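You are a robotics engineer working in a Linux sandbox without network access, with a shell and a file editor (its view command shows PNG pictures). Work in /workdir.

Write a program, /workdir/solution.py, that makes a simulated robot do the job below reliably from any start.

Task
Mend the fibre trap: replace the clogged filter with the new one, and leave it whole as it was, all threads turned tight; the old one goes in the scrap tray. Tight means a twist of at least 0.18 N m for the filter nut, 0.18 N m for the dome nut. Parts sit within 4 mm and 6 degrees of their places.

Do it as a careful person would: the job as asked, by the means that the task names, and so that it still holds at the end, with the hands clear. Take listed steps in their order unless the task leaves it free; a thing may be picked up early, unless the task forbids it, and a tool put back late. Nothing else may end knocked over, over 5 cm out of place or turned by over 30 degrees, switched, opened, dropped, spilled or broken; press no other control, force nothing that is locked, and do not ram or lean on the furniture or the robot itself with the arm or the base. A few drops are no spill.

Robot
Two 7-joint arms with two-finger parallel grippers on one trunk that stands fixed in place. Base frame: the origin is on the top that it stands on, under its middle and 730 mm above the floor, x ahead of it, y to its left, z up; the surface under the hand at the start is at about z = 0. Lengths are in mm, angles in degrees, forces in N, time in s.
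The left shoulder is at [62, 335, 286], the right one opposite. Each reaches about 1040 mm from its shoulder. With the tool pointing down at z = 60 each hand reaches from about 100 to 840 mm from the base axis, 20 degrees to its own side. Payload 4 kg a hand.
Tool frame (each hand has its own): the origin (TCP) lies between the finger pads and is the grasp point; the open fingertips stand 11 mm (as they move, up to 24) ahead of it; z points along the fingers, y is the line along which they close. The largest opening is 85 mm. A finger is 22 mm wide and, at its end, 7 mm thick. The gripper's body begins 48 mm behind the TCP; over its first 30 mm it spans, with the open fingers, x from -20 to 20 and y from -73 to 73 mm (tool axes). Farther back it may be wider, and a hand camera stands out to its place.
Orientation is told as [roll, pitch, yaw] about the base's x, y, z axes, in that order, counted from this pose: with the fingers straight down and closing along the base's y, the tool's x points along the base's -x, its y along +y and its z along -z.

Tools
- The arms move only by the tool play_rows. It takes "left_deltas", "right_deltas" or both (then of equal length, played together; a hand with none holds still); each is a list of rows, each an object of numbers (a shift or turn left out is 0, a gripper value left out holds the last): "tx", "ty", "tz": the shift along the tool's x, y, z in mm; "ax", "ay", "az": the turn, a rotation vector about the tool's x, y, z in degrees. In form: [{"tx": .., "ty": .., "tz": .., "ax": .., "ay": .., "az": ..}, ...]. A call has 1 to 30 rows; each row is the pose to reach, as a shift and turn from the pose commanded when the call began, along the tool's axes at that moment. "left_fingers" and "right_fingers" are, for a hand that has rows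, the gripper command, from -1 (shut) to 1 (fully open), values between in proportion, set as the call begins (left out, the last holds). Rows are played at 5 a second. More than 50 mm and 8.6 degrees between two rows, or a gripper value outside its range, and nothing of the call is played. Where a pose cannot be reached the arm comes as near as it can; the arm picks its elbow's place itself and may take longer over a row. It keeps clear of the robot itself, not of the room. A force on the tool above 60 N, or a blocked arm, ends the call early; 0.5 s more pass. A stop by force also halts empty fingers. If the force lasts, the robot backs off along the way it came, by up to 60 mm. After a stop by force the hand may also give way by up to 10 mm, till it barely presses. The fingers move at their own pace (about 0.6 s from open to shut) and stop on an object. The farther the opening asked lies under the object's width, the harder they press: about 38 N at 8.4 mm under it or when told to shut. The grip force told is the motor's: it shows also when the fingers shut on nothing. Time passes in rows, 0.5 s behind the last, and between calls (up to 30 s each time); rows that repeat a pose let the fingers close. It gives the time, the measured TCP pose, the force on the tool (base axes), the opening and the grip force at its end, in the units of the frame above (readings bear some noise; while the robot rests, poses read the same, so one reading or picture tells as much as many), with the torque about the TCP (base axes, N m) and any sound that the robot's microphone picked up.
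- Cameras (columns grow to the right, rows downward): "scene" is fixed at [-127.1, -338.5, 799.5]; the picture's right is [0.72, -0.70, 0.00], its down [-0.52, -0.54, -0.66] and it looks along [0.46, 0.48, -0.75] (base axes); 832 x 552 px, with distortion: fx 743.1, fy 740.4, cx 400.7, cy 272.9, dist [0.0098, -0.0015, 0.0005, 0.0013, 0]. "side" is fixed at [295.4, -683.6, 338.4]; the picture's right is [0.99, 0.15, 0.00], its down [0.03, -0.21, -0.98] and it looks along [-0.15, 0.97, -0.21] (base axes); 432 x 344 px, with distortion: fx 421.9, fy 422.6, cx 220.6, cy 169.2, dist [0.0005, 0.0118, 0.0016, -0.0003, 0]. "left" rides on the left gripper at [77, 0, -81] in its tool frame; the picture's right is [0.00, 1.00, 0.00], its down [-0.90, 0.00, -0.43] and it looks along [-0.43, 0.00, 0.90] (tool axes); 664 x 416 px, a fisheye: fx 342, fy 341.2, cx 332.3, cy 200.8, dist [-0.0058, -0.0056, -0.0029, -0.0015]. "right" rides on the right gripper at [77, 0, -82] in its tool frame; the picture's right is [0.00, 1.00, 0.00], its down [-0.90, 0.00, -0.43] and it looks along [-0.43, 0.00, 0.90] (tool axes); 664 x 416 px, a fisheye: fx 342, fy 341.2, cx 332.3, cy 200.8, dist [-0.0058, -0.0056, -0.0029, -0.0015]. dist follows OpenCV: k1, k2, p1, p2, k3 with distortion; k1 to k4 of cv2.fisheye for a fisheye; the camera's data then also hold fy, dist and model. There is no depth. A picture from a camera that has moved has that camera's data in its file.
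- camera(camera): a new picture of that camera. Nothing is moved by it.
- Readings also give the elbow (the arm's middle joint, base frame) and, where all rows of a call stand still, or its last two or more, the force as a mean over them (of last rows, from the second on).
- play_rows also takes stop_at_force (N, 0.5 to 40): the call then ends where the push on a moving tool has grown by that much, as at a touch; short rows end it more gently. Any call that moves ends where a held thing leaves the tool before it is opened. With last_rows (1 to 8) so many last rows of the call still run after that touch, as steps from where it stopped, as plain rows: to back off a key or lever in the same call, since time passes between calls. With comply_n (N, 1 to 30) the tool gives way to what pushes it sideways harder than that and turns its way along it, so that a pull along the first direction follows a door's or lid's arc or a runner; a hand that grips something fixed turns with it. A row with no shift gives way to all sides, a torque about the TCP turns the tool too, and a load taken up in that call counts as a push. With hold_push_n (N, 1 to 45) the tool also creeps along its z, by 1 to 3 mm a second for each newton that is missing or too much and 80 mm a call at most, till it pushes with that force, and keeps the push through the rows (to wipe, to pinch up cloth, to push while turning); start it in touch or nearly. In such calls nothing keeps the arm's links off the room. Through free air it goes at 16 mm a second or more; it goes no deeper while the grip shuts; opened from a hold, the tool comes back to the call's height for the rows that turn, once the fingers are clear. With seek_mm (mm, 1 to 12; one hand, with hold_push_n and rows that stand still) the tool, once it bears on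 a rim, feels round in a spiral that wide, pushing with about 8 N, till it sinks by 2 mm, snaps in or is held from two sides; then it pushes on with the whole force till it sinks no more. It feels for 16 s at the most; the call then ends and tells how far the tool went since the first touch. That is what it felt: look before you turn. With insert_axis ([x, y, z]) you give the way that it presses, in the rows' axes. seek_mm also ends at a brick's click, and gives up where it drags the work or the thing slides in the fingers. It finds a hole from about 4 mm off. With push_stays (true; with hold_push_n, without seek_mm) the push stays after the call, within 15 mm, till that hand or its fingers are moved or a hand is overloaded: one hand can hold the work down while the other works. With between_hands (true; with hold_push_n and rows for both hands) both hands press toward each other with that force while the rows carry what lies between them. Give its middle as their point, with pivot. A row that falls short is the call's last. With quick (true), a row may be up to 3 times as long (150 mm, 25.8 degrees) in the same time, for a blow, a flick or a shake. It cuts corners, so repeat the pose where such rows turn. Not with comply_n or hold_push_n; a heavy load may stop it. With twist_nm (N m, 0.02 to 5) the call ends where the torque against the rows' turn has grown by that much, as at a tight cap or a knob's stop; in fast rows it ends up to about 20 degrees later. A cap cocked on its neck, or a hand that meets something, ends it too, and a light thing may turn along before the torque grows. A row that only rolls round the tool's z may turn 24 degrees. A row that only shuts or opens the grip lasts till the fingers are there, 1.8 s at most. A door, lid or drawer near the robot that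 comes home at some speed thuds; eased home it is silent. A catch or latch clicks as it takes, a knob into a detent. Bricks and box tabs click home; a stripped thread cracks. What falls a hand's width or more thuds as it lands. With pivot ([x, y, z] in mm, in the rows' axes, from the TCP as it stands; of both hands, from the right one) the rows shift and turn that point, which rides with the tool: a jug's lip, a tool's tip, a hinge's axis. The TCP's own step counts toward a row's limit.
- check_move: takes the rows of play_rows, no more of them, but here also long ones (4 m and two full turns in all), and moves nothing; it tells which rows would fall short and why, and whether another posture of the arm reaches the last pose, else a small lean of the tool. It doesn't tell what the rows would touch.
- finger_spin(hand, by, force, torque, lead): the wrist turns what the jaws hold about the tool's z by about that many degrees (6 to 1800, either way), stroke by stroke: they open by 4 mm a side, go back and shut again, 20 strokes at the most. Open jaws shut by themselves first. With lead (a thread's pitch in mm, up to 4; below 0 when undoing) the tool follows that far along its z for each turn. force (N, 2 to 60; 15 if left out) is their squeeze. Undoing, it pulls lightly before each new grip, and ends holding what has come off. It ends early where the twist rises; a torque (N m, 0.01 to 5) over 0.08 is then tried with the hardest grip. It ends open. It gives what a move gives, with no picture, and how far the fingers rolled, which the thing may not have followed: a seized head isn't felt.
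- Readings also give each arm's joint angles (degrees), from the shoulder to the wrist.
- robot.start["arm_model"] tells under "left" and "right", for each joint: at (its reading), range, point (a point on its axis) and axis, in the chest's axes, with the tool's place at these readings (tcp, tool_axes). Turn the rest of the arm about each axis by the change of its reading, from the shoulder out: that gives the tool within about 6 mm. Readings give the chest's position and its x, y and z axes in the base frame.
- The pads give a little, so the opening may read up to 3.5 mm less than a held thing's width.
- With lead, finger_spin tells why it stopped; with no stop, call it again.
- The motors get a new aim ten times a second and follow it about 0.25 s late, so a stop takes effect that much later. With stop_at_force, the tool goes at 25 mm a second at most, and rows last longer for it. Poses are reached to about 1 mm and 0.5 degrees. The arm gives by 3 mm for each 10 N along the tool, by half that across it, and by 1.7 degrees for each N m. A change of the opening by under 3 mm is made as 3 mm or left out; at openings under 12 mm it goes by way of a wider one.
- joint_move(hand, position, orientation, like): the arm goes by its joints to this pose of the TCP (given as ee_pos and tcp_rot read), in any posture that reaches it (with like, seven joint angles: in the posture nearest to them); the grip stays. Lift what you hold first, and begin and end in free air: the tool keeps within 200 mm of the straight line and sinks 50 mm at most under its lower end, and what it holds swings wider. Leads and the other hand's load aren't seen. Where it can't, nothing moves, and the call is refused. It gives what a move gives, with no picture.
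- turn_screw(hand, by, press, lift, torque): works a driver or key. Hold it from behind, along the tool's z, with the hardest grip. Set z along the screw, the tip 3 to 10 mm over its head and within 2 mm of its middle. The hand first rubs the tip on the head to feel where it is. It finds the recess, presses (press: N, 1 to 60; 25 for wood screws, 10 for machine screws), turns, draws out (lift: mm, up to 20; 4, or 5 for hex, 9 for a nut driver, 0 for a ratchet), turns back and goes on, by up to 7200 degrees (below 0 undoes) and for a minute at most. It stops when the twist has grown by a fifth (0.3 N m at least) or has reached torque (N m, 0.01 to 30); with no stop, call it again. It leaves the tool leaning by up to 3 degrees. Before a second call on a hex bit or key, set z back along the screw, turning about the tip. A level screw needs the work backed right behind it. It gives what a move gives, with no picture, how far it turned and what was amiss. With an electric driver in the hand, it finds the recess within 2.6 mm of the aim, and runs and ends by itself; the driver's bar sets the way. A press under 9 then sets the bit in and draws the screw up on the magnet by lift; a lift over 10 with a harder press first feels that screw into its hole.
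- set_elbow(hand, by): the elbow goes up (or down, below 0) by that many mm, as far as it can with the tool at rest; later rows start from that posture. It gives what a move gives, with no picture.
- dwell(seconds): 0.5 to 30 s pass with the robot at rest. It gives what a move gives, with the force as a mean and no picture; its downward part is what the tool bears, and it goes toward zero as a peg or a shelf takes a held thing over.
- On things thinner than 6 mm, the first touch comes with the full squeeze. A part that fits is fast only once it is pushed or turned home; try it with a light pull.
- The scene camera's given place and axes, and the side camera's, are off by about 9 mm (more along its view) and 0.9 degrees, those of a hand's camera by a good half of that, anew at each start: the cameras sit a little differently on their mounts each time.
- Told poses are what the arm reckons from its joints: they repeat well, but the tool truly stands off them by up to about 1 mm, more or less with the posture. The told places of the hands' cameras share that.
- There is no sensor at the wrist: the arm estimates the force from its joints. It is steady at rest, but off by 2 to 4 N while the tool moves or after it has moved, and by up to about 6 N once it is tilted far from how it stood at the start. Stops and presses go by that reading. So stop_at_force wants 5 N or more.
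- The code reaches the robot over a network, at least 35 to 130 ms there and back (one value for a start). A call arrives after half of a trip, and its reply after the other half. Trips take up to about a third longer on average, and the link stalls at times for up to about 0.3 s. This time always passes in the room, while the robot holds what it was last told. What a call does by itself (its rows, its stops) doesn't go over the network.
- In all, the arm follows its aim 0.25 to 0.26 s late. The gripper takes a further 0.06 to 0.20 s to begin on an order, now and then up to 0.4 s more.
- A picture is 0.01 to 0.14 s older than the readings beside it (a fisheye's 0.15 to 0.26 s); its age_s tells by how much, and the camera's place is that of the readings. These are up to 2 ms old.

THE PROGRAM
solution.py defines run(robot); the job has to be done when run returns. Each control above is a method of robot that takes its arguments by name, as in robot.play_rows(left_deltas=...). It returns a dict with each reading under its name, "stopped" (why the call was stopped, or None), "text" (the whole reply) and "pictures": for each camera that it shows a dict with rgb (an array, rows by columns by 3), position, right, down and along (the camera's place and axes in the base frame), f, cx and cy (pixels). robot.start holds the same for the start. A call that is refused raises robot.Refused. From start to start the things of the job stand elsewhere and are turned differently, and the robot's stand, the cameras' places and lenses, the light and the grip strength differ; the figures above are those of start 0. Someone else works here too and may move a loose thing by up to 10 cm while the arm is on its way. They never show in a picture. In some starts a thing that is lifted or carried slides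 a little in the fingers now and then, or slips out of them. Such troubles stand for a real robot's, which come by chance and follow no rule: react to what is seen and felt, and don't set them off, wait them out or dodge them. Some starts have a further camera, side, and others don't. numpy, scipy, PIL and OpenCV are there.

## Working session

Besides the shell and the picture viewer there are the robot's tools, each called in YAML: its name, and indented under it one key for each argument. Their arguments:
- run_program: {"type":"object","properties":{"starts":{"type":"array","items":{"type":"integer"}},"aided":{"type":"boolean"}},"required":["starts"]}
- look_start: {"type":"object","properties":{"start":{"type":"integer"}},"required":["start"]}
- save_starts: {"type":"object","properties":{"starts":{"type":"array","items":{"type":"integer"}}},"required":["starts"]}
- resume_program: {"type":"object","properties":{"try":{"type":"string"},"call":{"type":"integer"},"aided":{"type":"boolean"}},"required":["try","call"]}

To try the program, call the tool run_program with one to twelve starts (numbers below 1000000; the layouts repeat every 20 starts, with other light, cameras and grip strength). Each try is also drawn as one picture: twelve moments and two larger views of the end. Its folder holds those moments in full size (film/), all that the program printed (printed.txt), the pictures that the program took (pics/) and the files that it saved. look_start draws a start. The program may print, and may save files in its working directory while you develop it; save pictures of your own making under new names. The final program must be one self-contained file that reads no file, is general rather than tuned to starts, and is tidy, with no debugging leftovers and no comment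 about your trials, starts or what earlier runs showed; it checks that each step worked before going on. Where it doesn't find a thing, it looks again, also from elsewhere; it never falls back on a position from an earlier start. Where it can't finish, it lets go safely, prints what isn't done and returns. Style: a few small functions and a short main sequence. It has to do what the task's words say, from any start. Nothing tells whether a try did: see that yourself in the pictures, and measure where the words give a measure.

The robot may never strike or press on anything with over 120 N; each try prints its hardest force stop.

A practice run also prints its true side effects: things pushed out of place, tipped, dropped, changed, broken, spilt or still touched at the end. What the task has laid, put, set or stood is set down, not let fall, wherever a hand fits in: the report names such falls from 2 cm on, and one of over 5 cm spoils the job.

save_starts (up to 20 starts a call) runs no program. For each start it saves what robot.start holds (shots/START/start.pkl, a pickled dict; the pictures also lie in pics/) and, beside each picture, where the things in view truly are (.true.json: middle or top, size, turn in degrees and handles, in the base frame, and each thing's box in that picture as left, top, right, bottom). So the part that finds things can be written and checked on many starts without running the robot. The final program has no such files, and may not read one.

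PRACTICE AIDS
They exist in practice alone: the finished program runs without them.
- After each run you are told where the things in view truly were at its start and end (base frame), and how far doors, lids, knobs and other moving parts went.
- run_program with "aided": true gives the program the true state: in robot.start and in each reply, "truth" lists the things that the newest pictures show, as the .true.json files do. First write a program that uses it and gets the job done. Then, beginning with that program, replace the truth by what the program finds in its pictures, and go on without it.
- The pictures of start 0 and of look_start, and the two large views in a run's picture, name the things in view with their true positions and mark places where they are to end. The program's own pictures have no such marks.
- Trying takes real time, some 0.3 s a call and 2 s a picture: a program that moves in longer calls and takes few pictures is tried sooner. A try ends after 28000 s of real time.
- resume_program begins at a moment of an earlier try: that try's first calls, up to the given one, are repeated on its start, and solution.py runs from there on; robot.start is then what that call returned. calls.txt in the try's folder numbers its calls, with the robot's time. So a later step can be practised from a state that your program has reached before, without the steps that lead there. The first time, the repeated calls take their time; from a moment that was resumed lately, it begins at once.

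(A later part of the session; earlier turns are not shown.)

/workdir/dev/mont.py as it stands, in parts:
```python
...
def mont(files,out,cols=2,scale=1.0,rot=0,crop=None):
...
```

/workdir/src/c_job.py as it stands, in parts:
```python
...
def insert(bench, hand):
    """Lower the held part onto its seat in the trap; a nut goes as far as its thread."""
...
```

View /workdir/runs/060_start228/film.png

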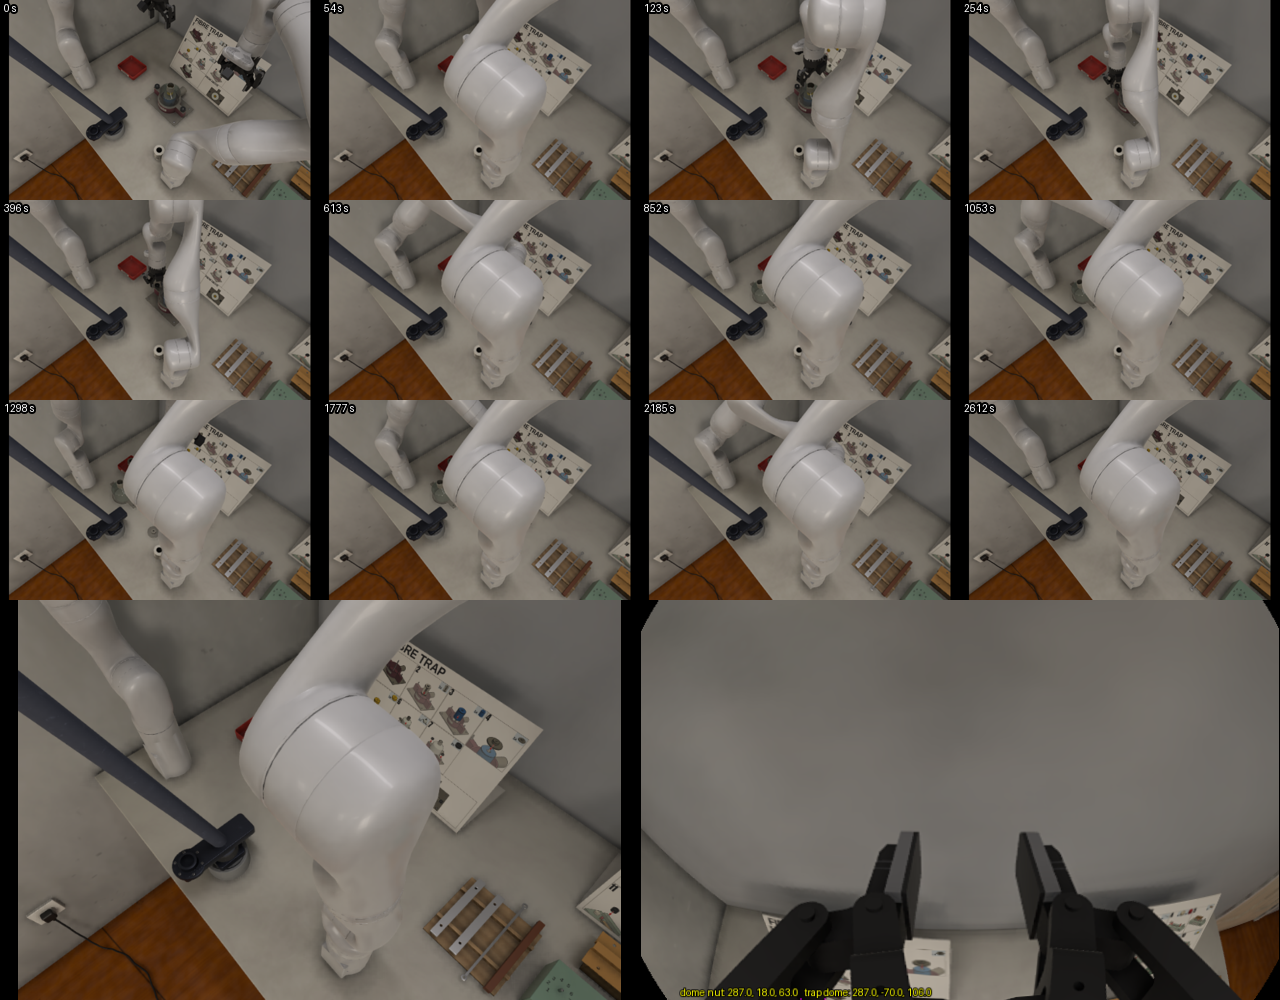

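View /workdir/runs/060_start226/film.png

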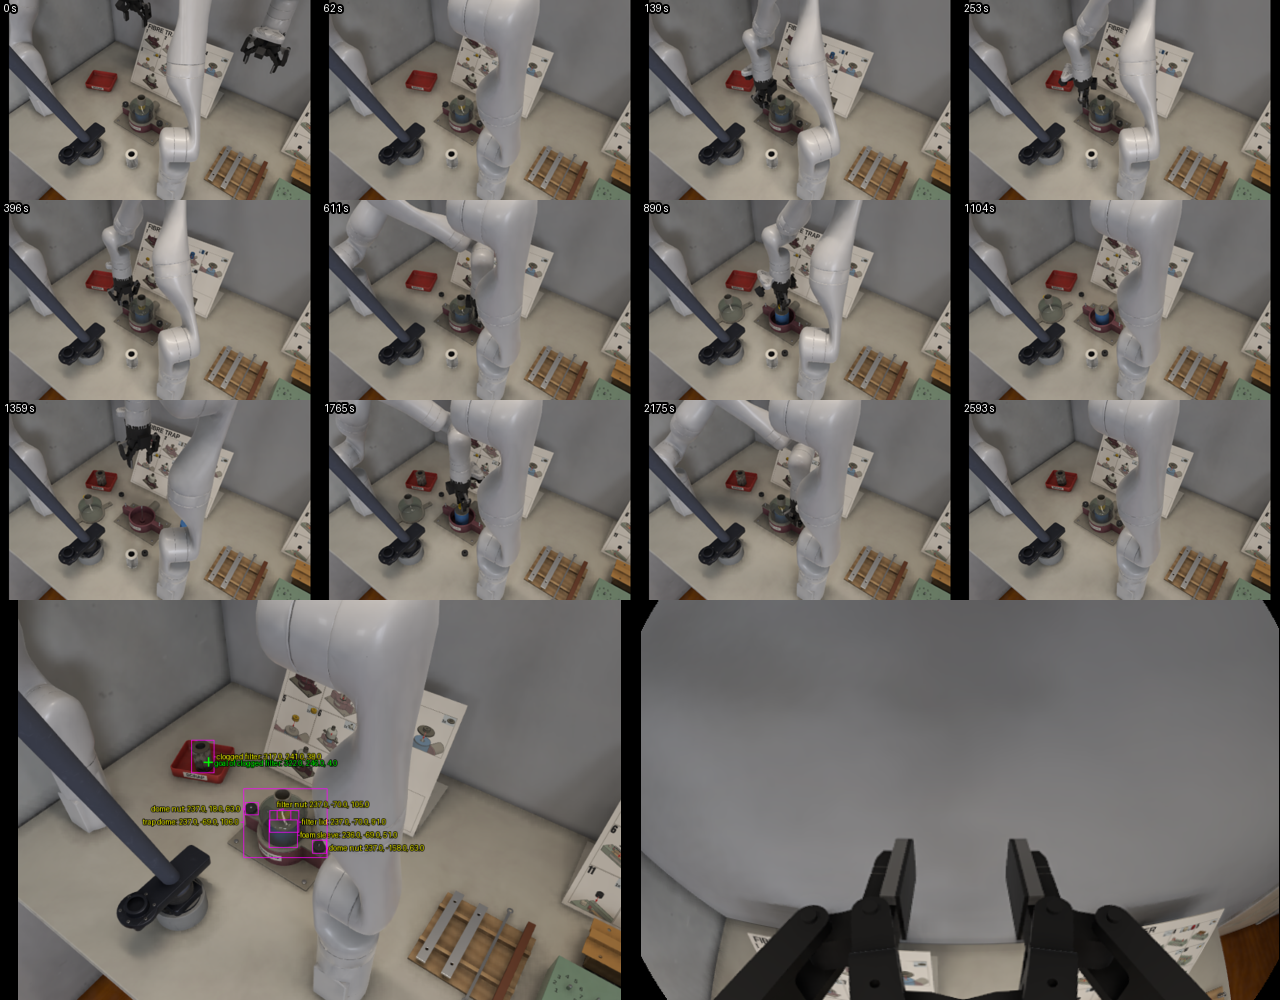

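```bash
cd /workdir && ls runs/060_start221/film && tail -3 runs/060_start221/calls.txt && ls runs/060_start221/pics | grep -c png
```

```text
00_0s.png
01_62s.png
02_138s.png
03_221s.png
04_351s.png
05_540s.png
06_873s.png
07_1080s.png
08_1331s.png
09_1642s.png
10_2026s.png
11_2477s.png
1214 2472.6 s play_rows
1215 2474.1 s play_rows
1216 2477.3 s joint_move
114
```

```bash
cd /workdir && cat > dev/sheet.py <<'E'
import sys,glob,os
sys.path.insert(0,'dev'); from mont import mont
run,a,b=sys.argv[1],int(sys.argv[2]),int(sys.argv[3]); out=sys.argv[4] if len(sys.argv)>4 else 'dev/m.png'
P=sorted((f for f in glob.glob(f'runs/{run}/pics/*.png') if not os.path.basename(f).startswith('000_')),key=lambda f:int(os.path.basename(f).split('_')[0]))
print(len(P)); mont(P[a:b],out,7,0.4)
E
python3 dev/sheet.py 060_start228 28 77 dev/m1.png; python3 dev/sheet.py 060_start226 28 77 dev/m2.png;  python3 dev/sheet.py 060_start223 28 91 dev/m3.png
```

```text
117
112
123
```

View /workdir/dev/m1.png

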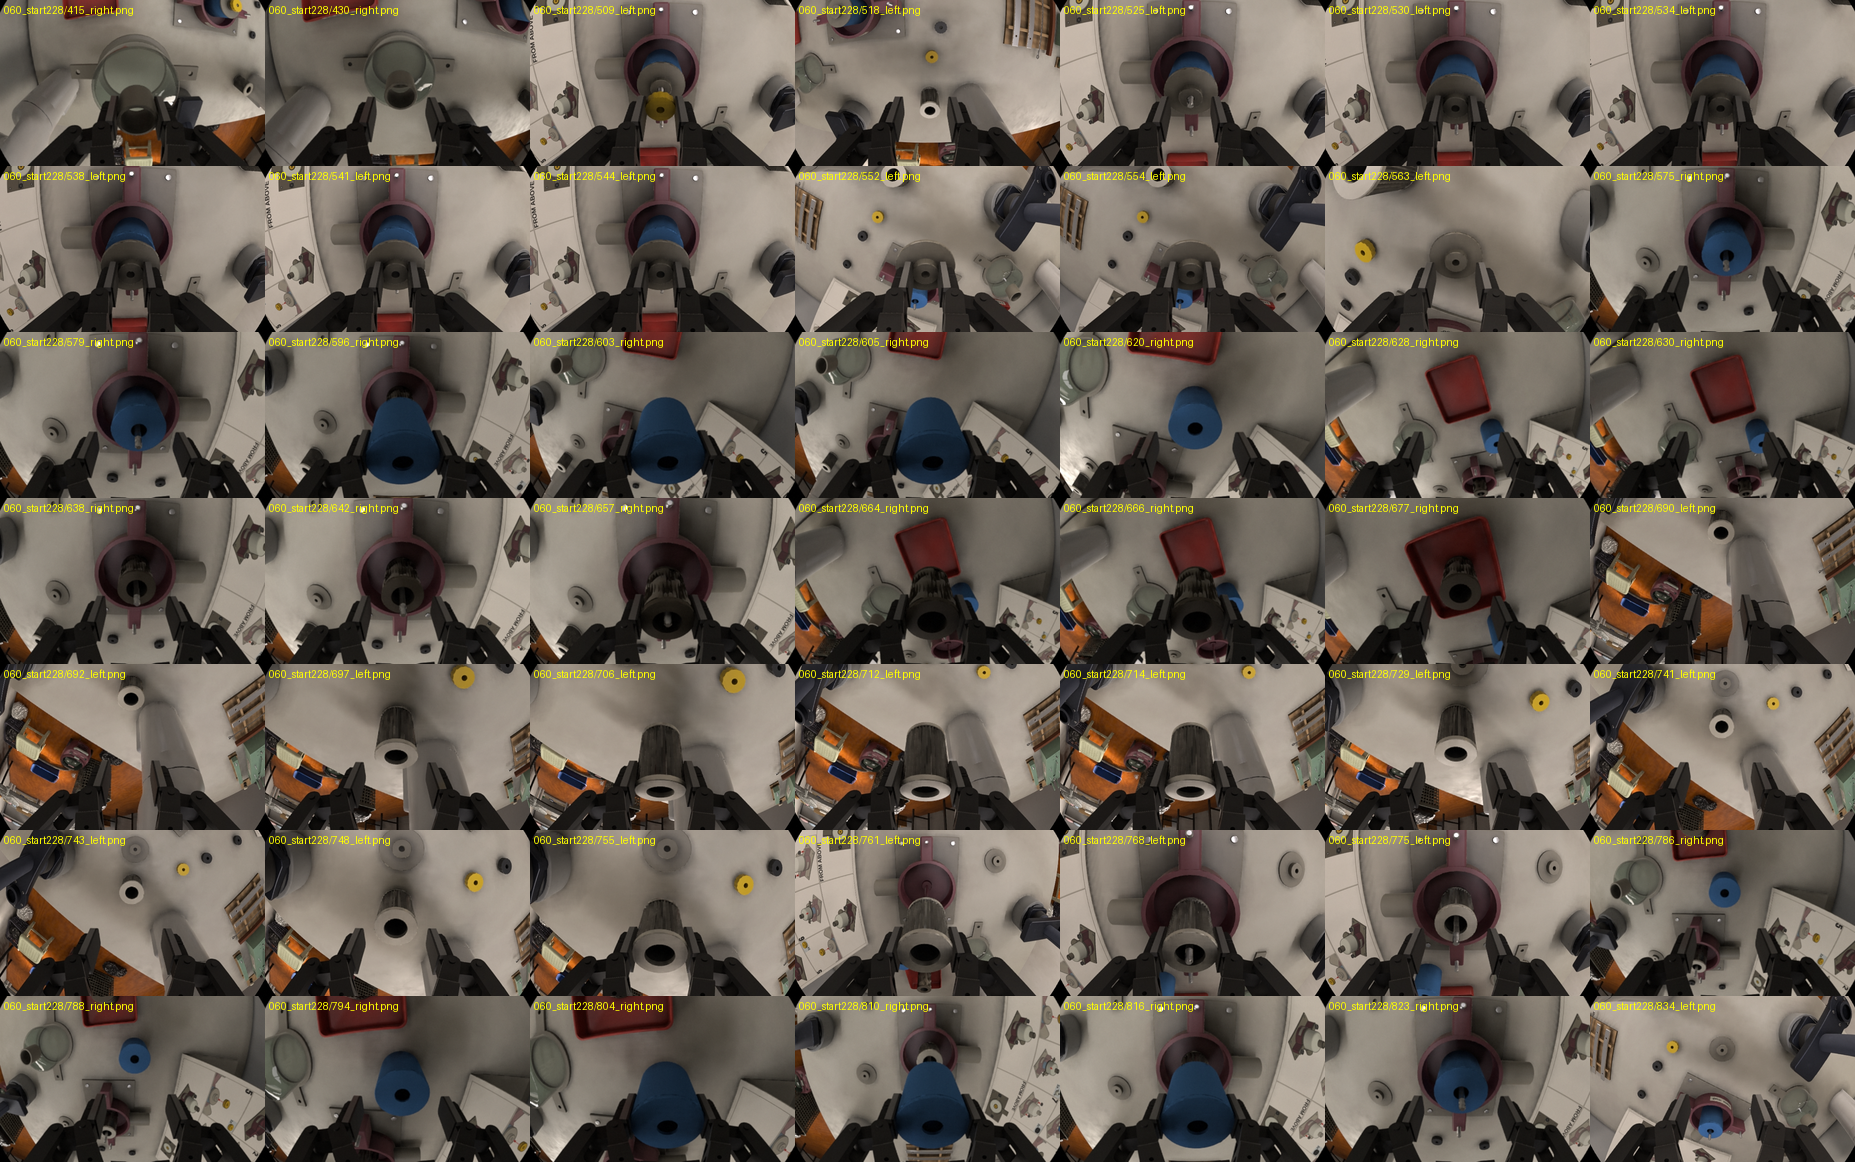

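View /workdir/dev/m2.png

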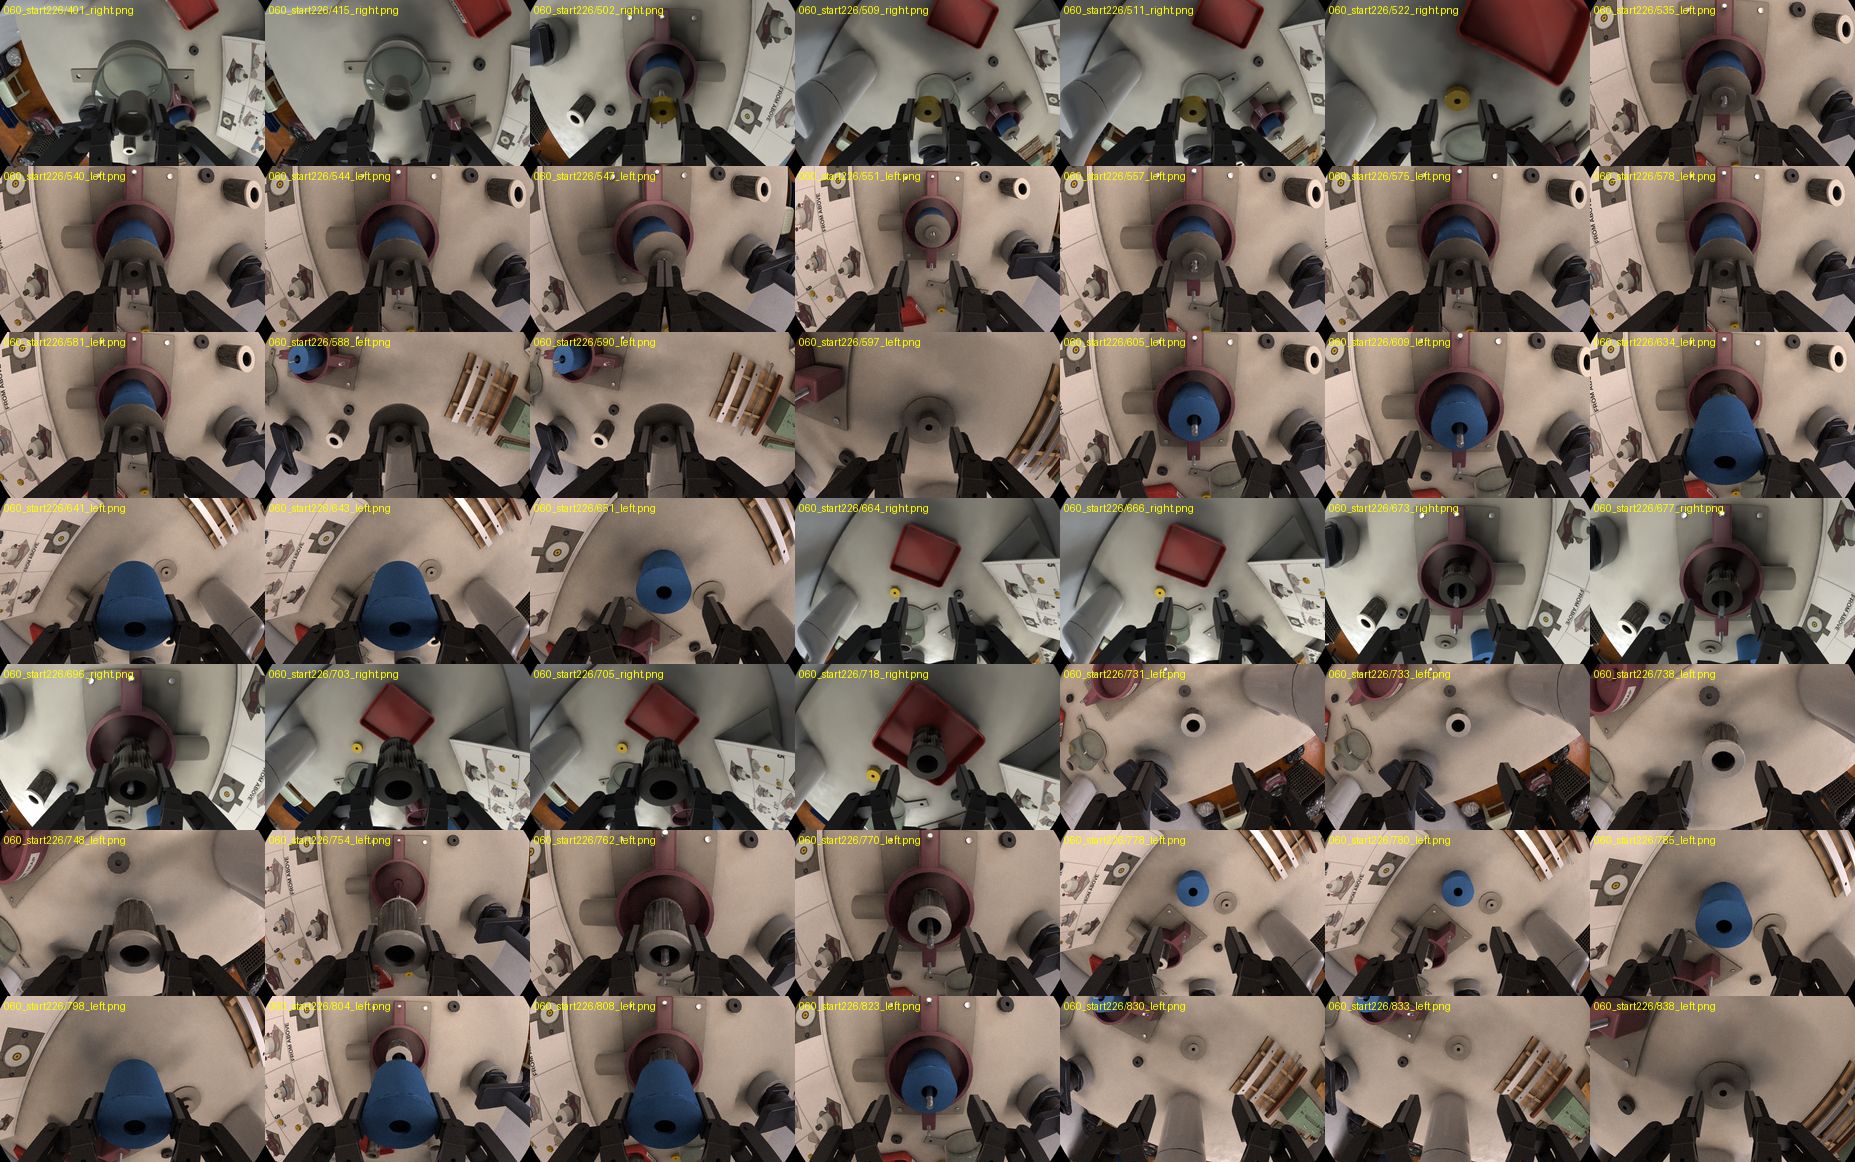

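View /workdir/dev/m3.png

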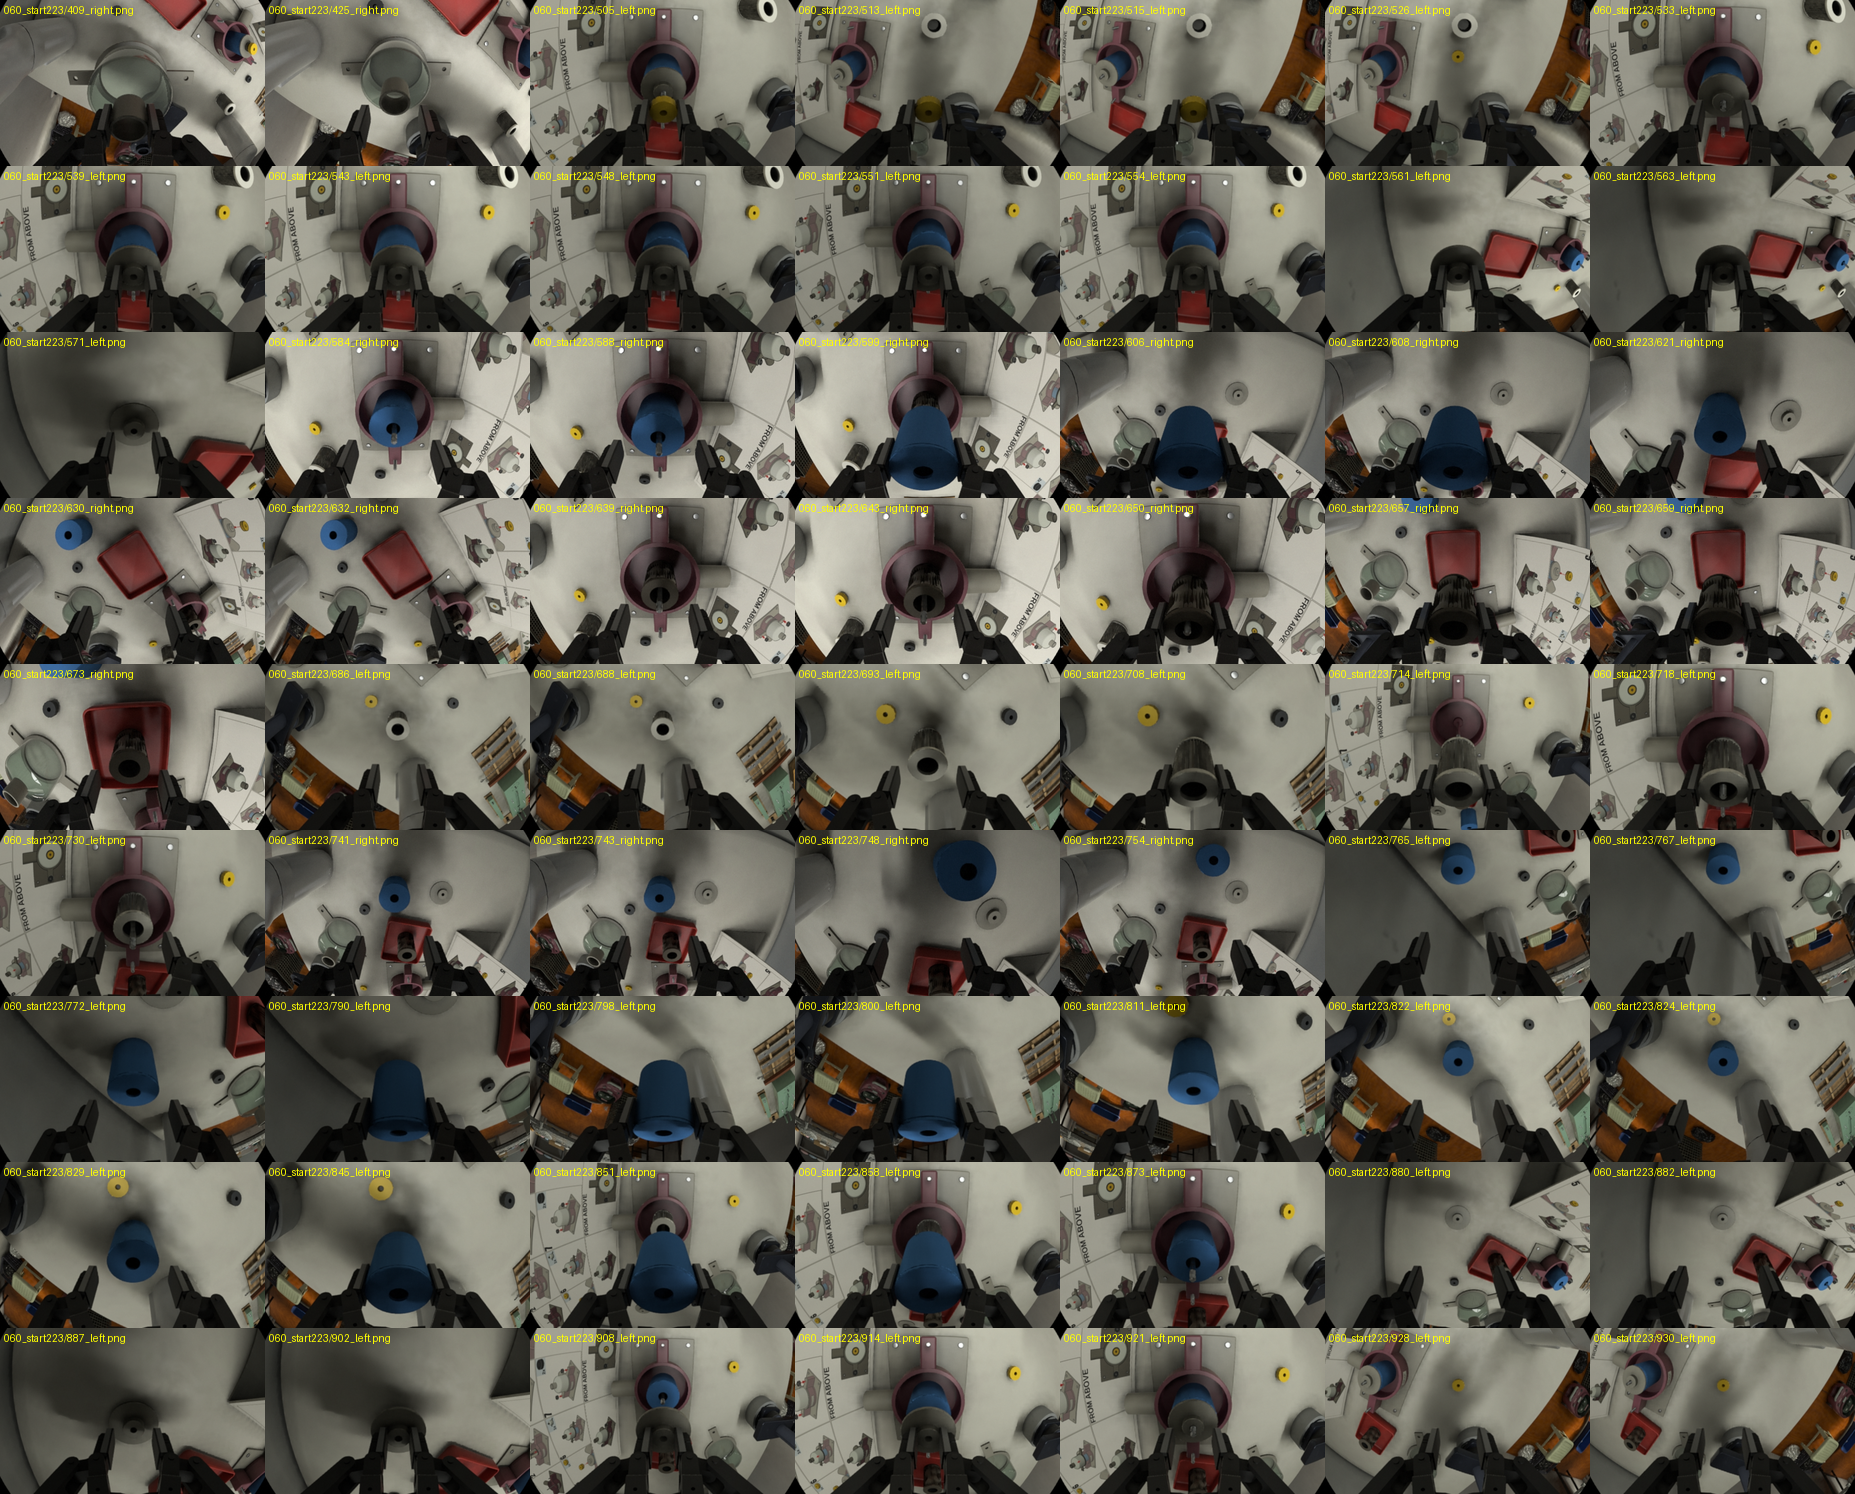

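run_program:
  starts: [231,232,233,235,236,237,238,239]

```text
start 231: the program ran to its end; ended at 1928 s after 1034 calls; force stops 4, the hardest at 83 N; side effects: none; picture: runs/061_start231/film.png
truly, at the start (base frame, mm): new filter middle [354.0, -201.0, 34.0], turned -41.0 degrees; foam sleeve middle [337.0, 30.0, 51.0], turned -90.0 degrees; filter lid middle [337.0, 30.0, 92.0], turned -90.0 degrees; trap dome middle [337.0, 30.0, 106.0], turned -90.0 degrees; filter nut middle [337.0, 30.0, 105.0], turned -90.0 degrees; dome nut middle [337.0, 118.0, 63.0], turned -90.0 degrees; dome nut middle [337.0, -58.0, 63.0], turned -90.0 degrees; scrap tray top [375.0, 255.0, 4.0], turned 92.0 degrees; fibre trap leaflet middle [576.0, -13.0, 133.0], turned -91.0 degrees; scrap tray middle [375.0, 255.0, 15.0], turned 92.0 degrees; clamp bar middle [347.0, -327.0, 21.0], turned 0.0 degrees; clamp bar middle [347.0, -375.0, 21.0], turned 0.0 degrees
truly, at the end (base frame, mm): new filter middle [337.0, 30.0, 48.0], turned 158.0 degrees; foam sleeve middle [338.0, 30.0, 51.0], turned -90.0 degrees; filter lid middle [338.0, 30.0, 92.0], turned -90.0 degrees; trap dome middle [148.0, 121.0, 56.0], turned -60.0 degrees; filter nut middle [108.0, -283.0, 13.0], turned 0.0 degrees; dome nut middle [179.0, -42.0, 7.0], turned -7.0 degrees; dome nut middle [250.0, -181.0, 7.0], turned 66.0 degrees; clogged filter middle [379.0, 258.0, 38.0], turned 28.0 degrees; scrap tray top [375.0, 255.0, 4.0], turned 92.0 degrees
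refit: it slipped out of the fingers
refit: the filter nut is not to be seen
refit: stopped in row 4 (left hand): the force on the tool passed its limit at 83 N (the readings are from after the stop); the commanded pose is now the measured one
refit: stopped in row 4 (left hand): the force on the tool passed its limit at 81 N (the readings are from after the stop); the commanded pose is now the measured one
refit: stopped in row 4 (left hand): the force on the tool passed its limit at 78 N (the readings are from after the stop); the commanded pose is now the measured one
refit: stopped in row 4 (left hand): the force on the tool passed its limit at 67 N (the readings are from after the stop); the commanded pose is now the measured one
refit: stopped in row 3 (left hand): the arm was blocked (hand on something outside); the commanded pose is now the measured one
refit: stopped in row 3 (left hand): the arm was blocked (hand on something outside); the commanded pose is now the measured one
Not done: refit the filter nut, refit the dome, refit the right dome nut, refit the left dome nut

start 232: the program ran to its end; ended at 2528 s after 1291 calls; force stops 0; side effects: none; picture: runs/061_start232/film.png
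truly, at the start (base frame, mm): new filter middle [414.0, -200.0, 34.0], turned 4.0 degrees; foam sleeve middle [287.0, -20.0, 51.0], turned -90.0 degrees; filter lid middle [287.0, -20.0, 92.0], turned -90.0 degrees; trap dome middle [287.0, -20.0, 106.0], turned -90.0 degrees; filter nut middle [287.0, -20.0, 105.0], turned -90.0 degrees; dome nut middle [287.0, 68.0, 63.0], turned -90.0 degrees; dome nut middle [287.0, -108.0, 63.0], turned -90.0 degrees; scrap tray top [221.0, 202.0, 4.0], turned -29.0 degrees; clamp bar middle [297.0, -377.0, 21.0], turned 0.0 degrees; fibre trap leaflet middle [506.0, 74.0, 133.0], turned -77.0 degrees; clamp bar middle [297.0, -425.0, 21.0], turned 0.0 degrees; strip holder middle [297.0, -443.0, 9.0], turned -90.0 degrees; heating strip middle [297.0, -470.0, 19.0], turned 0.0 degrees; insulating bar middle [297.0, -512.0, 25.0], turned 0.0 degrees; scrap tray middle [221.0, 202.0, 15.0], turned -29.0 degrees
truly, at the end (base frame, mm): new filter middle [287.0, -19.0, 48.0], turned 94.0 degrees; foam sleeve middle [287.0, -19.0, 51.0], turned -90.0 degrees; filter lid middle [287.0, -20.0, 91.0], turned -90.0 degrees; trap dome middle [287.0, -21.0, 106.0], turned -90.0 degrees; filter nut middle [287.0, -20.0, 105.0], turned -108.0 degrees; dome nut middle [287.0, 68.0, 63.0], turned -64.0 degrees; dome nut middle [287.0, -108.0, 63.0], turned -39.0 degrees; clogged filter middle [221.0, 205.0, 38.0], turned -120.0 degrees; scrap tray top [221.0, 202.0, 4.0], turned -29.0 degrees
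refit: it has slid in the fingers
The trap is mended.

start 233: the program ran to its end; ended at 2762 s after 1386 calls; force stops 0; side effects: none; picture: runs/061_start233/film.png
truly, at the start (base frame, mm): new filter middle [92.0, 63.0, 34.0], turned 32.0 degrees; foam sleeve middle [237.0, 30.0, 51.0], turned -90.0 degrees; filter lid middle [237.0, 30.0, 92.0], turned -90.0 degrees; trap dome middle [237.0, 30.0, 106.0], turned -90.0 degrees; filter nut middle [237.0, 30.0, 105.0], turned -90.0 degrees; dome nut middle [237.0, 118.0, 63.0], turned -90.0 degrees; dome nut middle [237.0, -58.0, 63.0], turned -90.0 degrees; scrap tray top [251.0, 265.0, 4.0], turned 50.0 degrees; fibre trap leaflet middle [490.0, -47.0, 133.0], turned -81.0 degrees; scrap tray middle [251.0, 265.0, 15.0], turned 50.0 degrees; clamp bar middle [247.0, -327.0, 21.0], turned 0.0 degrees
truly, at the end (base frame, mm): new filter middle [237.0, 30.0, 48.0], turned -119.0 degrees; foam sleeve middle [238.0, 29.0, 51.0], turned -75.0 degrees; filter lid middle [237.0, 30.0, 91.0], turned -90.0 degrees; trap dome middle [237.0, 30.0, 106.0], turned -90.0 degrees; filter nut middle [237.0, 30.0, 105.0], turned 119.0 degrees; dome nut middle [237.0, 118.0, 63.0], turned -38.0 degrees; dome nut middle [237.0, -58.0, 63.0], turned -26.0 degrees
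refit: it has slid in the fingers
The trap is mended.

start 235: the program ran to its end; ended at 2506 s after 1192 calls; force stops 0; side effects: none; picture: runs/061_start235/film.png
truly, at the start (base frame, mm): new filter middle [186.0, -209.0, 34.0], turned -8.0 degrees; foam sleeve middle [237.0, 30.0, 51.0], turned -90.0 degrees; filter lid middle [237.0, 30.0, 92.0], turned -90.0 degrees; trap dome middle [237.0, 30.0, 106.0], turned -90.0 degrees; filter nut middle [237.0, 30.0, 105.0], turned -90.0 degrees; dome nut middle [237.0, 118.0, 63.0], turned -90.0 degrees; dome nut middle [237.0, -58.0, 63.0], turned -90.0 degrees; scrap tray top [295.0, 316.0, 4.0], turned -117.0 degrees; fibre trap leaflet middle [503.0, 76.0, 133.0], turned -91.0 degrees; scrap tray middle [295.0, 316.0, 15.0], turned -117.0 degrees; clamp bar middle [247.0, -327.0, 21.0], turned 0.0 degrees; clamp bar middle [247.0, -375.0, 21.0], turned 0.0 degrees; strip holder middle [247.0, -393.0, 9.0], turned -90.0 degrees; heating strip middle [247.0, -420.0, 19.0], turned 0.0 degrees
truly, at the end (base frame, mm): new filter middle [237.0, 29.0, 48.0], turned 97.0 degrees; foam sleeve middle [238.0, 30.0, 51.0], turned -90.0 degrees; filter lid middle [237.0, 31.0, 91.0], turned -90.0 degrees; trap dome middle [237.0, 29.0, 106.0], turned -90.0 degrees; filter nut middle [237.0, 30.0, 105.0], turned -130.0 degrees; dome nut middle [237.0, 118.0, 63.0], turned -37.0 degrees; dome nut middle [237.0, -58.0, 63.0], turned -21.0 degrees; clogged filter middle [290.0, 292.0, 38.0], turned -105.0 degrees; scrap tray top [295.0, 316.0, 4.0], turned -117.0 degrees
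The trap is mended.

start 236: the program ran to its end; ended at 357 s after 268 calls; force stops 0; side effects: none; picture: runs/061_start236/film.png
truly, at the start (base frame, mm): new filter middle [360.0, -220.0, 34.0], turned -46.0 degrees; foam sleeve middle [337.0, -20.0, 51.0], turned -90.0 degrees; filter lid middle [337.0, -20.0, 92.0], turned -90.0 degrees; trap dome middle [337.0, -20.0, 106.0], turned -90.0 degrees; filter nut middle [337.0, -20.0, 105.0], turned -90.0 degrees; dome nut middle [337.0, 68.0, 63.0], turned -90.0 degrees; dome nut middle [337.0, -108.0, 63.0], turned -90.0 degrees; scrap tray top [313.0, 293.0, 4.0], turned -118.0 degrees; scrap tray middle [313.0, 293.0, 15.0], turned -118.0 degrees; fibre trap leaflet middle [610.0, -54.0, 133.0], turned -92.0 degrees; clamp bar middle [347.0, -377.0, 21.0], turned 0.0 degrees; clamp bar middle [347.0, -425.0, 21.0], turned 0.0 degrees
truly, at the end (base frame, mm): new filter middle [360.0, -220.0, 34.0], turned -46.0 degrees; foam sleeve middle [337.0, -20.0, 51.0], turned -90.0 degrees; filter lid middle [337.0, -20.0, 92.0], turned -90.0 degrees; trap dome middle [337.0, -20.0, 106.0], turned -90.0 degrees; filter nut middle [337.0, -20.0, 105.0], turned -90.0 degrees; dome nut middle [337.0, 68.0, 63.0], turned -90.0 degrees; dome nut middle [337.0, -108.0, 63.0], turned -90.0 degrees; scrap tray top [313.0, 293.0, 4.0], turned -118.0 degrees
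survey: the pictures of the trap do not agree
survey: the pictures of the trap do not agree
survey: the pictures of the trap do not agree
survey: the pictures of the trap do not agree
survey: the pictures of the trap do not agree
survey: the pictures of the trap do not agree
survey: the pictures of the trap do not agree
survey: the pictures of the trap do not agree
Not done: remove the left dome nut, remove the right dome nut, remove the dome, remove the filter nut, remove the lid, remove the sleeve, scrap the clogged filter, refit the new filter, refit the sleeve, refit the lid, refit the filter nut, refit the dome, refit the right dome nut, refit the left dome nut

start 237: the program ran to its end; ended at 2714 s after 1309 calls; force stops 0; side effects: none; picture: runs/061_start237/film.png
truly, at the start (base frame, mm): new filter middle [158.0, -144.0, 34.0], turned -40.0 degrees; foam sleeve middle [287.0, 30.0, 51.0], turned -90.0 degrees; filter lid middle [287.0, 30.0, 92.0], turned -90.0 degrees; trap dome middle [287.0, 30.0, 106.0], turned -90.0 degrees; filter nut middle [287.0, 30.0, 105.0], turned -90.0 degrees; dome nut middle [287.0, 118.0, 63.0], turned -90.0 degrees; dome nut middle [287.0, -58.0, 63.0], turned -90.0 degrees; scrap tray top [291.0, 297.0, 4.0], turned -90.0 degrees; fibre trap leaflet middle [568.0, -54.0, 133.0], turned -87.0 degrees; scrap tray middle [291.0, 297.0, 15.0], turned -90.0 degrees; clamp bar middle [297.0, -327.0, 21.0], turned 0.0 degrees; clamp bar middle [297.0, -375.0, 21.0], turned 0.0 degrees; strip holder middle [297.0, -393.0, 9.0], turned -90.0 degrees; heating strip middle [297.0, -420.0, 19.0], turned 0.0 degrees
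truly, at the end (base frame, mm): new filter middle [287.0, 29.0, 48.0], turned -59.0 degrees; foam sleeve middle [287.0, 30.0, 51.0], turned -89.0 degrees; filter lid middle [288.0, 30.0, 91.0], turned -20.0 degrees; trap dome middle [288.0, 30.0, 106.0], turned -90.0 degrees; filter nut middle [287.0, 30.0, 105.0], turned 173.0 degrees; dome nut middle [287.0, 118.0, 63.0], turned -34.0 degrees; dome nut middle [287.0, -58.0, 63.0], turned -40.0 degrees; clogged filter middle [284.0, 281.0, 38.0], turned -121.0 degrees; scrap tray top [291.0, 297.0, 4.0], turned -90.0 degrees
refit: the lid is not where it should be
The trap is mended.

start 238: the program ran to its end; ended at 2581 s after 1253 calls; force stops 0; side effects: none; picture: runs/061_start238/film.png
truly, at the start (base frame, mm): new filter middle [225.0, -219.0, 34.0], turned 77.0 degrees; foam sleeve middle [287.0, 30.0, 51.0], turned -90.0 degrees; filter lid middle [287.0, 30.0, 92.0], turned -90.0 degrees; trap dome middle [287.0, 30.0, 106.0], turned -90.0 degrees; filter nut middle [287.0, 30.0, 105.0], turned -90.0 degrees; dome nut middle [287.0, 118.0, 63.0], turned -90.0 degrees; dome nut middle [287.0, -58.0, 63.0], turned -90.0 degrees; scrap tray top [245.0, 242.0, 4.0], turned -54.0 degrees; fibre trap leaflet middle [553.0, 35.0, 133.0], turned -90.0 degrees; scrap tray middle [245.0, 242.0, 15.0], turned -54.0 degrees; clamp bar middle [297.0, -327.0, 21.0], turned 0.0 degrees; clamp bar middle [297.0, -375.0, 21.0], turned 0.0 degrees
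truly, at the end (base frame, mm): new filter middle [288.0, 30.0, 48.0], turned 3.0 degrees; foam sleeve middle [287.0, 30.0, 51.0], turned -92.0 degrees; filter lid middle [287.0, 30.0, 91.0], turned 45.0 degrees; trap dome middle [287.0, 29.0, 106.0], turned -90.0 degrees; filter nut middle [287.0, 30.0, 105.0], turned -105.0 degrees; dome nut middle [287.0, 118.0, 63.0], turned -33.0 degrees; dome nut middle [287.0, -58.0, 63.0], turned -43.0 degrees; clogged filter middle [245.0, 240.0, 38.0], turned -103.0 degrees; scrap tray top [245.0, 242.0, 4.0], turned -54.0 degrees
The trap is mended.

start 239: the program ran to its end; ended at 2505 s after 1253 calls; force stops 0; side effects: none; picture: runs/061_start239/film.png
truly, at the start (base frame, mm): new filter middle [376.0, -86.0, 34.0], turned -176.0 degrees; foam sleeve middle [337.0, 80.0, 51.0], turned -90.0 degrees; filter lid middle [337.0, 80.0, 92.0], turned -90.0 degrees; trap dome middle [337.0, 80.0, 106.0], turned -90.0 degrees; filter nut middle [337.0, 80.0, 105.0], turned -90.0 degrees; dome nut middle [337.0, 168.0, 63.0], turned -90.0 degrees; dome nut middle [337.0, -8.0, 63.0], turned -90.0 degrees; scrap tray top [485.0, 361.0, 4.0], turned -101.0 degrees; scrap tray middle [485.0, 361.0, 15.0], turned -101.0 degrees; fibre trap leaflet middle [557.0, 23.0, 133.0], turned -98.0 degrees; clamp bar middle [347.0, -277.0, 21.0], turned 0.0 degrees; clamp bar middle [347.0, -325.0, 21.0], turned 0.0 degrees; strip holder middle [347.0, -343.0, 9.0], turned -90.0 degrees
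truly, at the end (base frame, mm): new filter middle [336.0, 81.0, 48.0], turned 111.0 degrees; foam sleeve middle [337.0, 81.0, 50.0], turned -89.0 degrees; filter lid middle [337.0, 80.0, 91.0], turned -90.0 degrees; trap dome middle [337.0, 80.0, 106.0], turned -90.0 degrees; filter nut middle [337.0, 80.0, 105.0], turned -123.0 degrees; dome nut middle [337.0, 168.0, 63.0], turned -46.0 degrees; dome nut middle [337.0, -8.0, 63.0], turned -21.0 degrees; clogged filter middle [486.0, 367.0, 38.0], turned 3.0 degrees; scrap tray top [485.0, 361.0, 4.0], turned -101.0 degrees
The trap is mended.
```

```bash
cd /workdir && cat > dev/pick.py <<'E'
import sys,glob,os
sys.path.insert(0,'dev'); from mont import mont
F=[]
for spec in sys.argv[1:]:
    run,a,b=spec.split(':')
    P=sorted((f for f in glob.glob(f'runs/{run}/pics/*.png') if not os.path.basename(f).startswith('000_')),key=lambda f:int(os.path.basename(f).split('_')[0]))
    F+=P[int(a):int(b)]
mont(F,'dev/m.png',7,0.4)
E
python3 dev/pick.py 060_start220:19:33 060_start224:34:48 060_start227:70:84 060_start221:53:67
```

```text
(no output)
```

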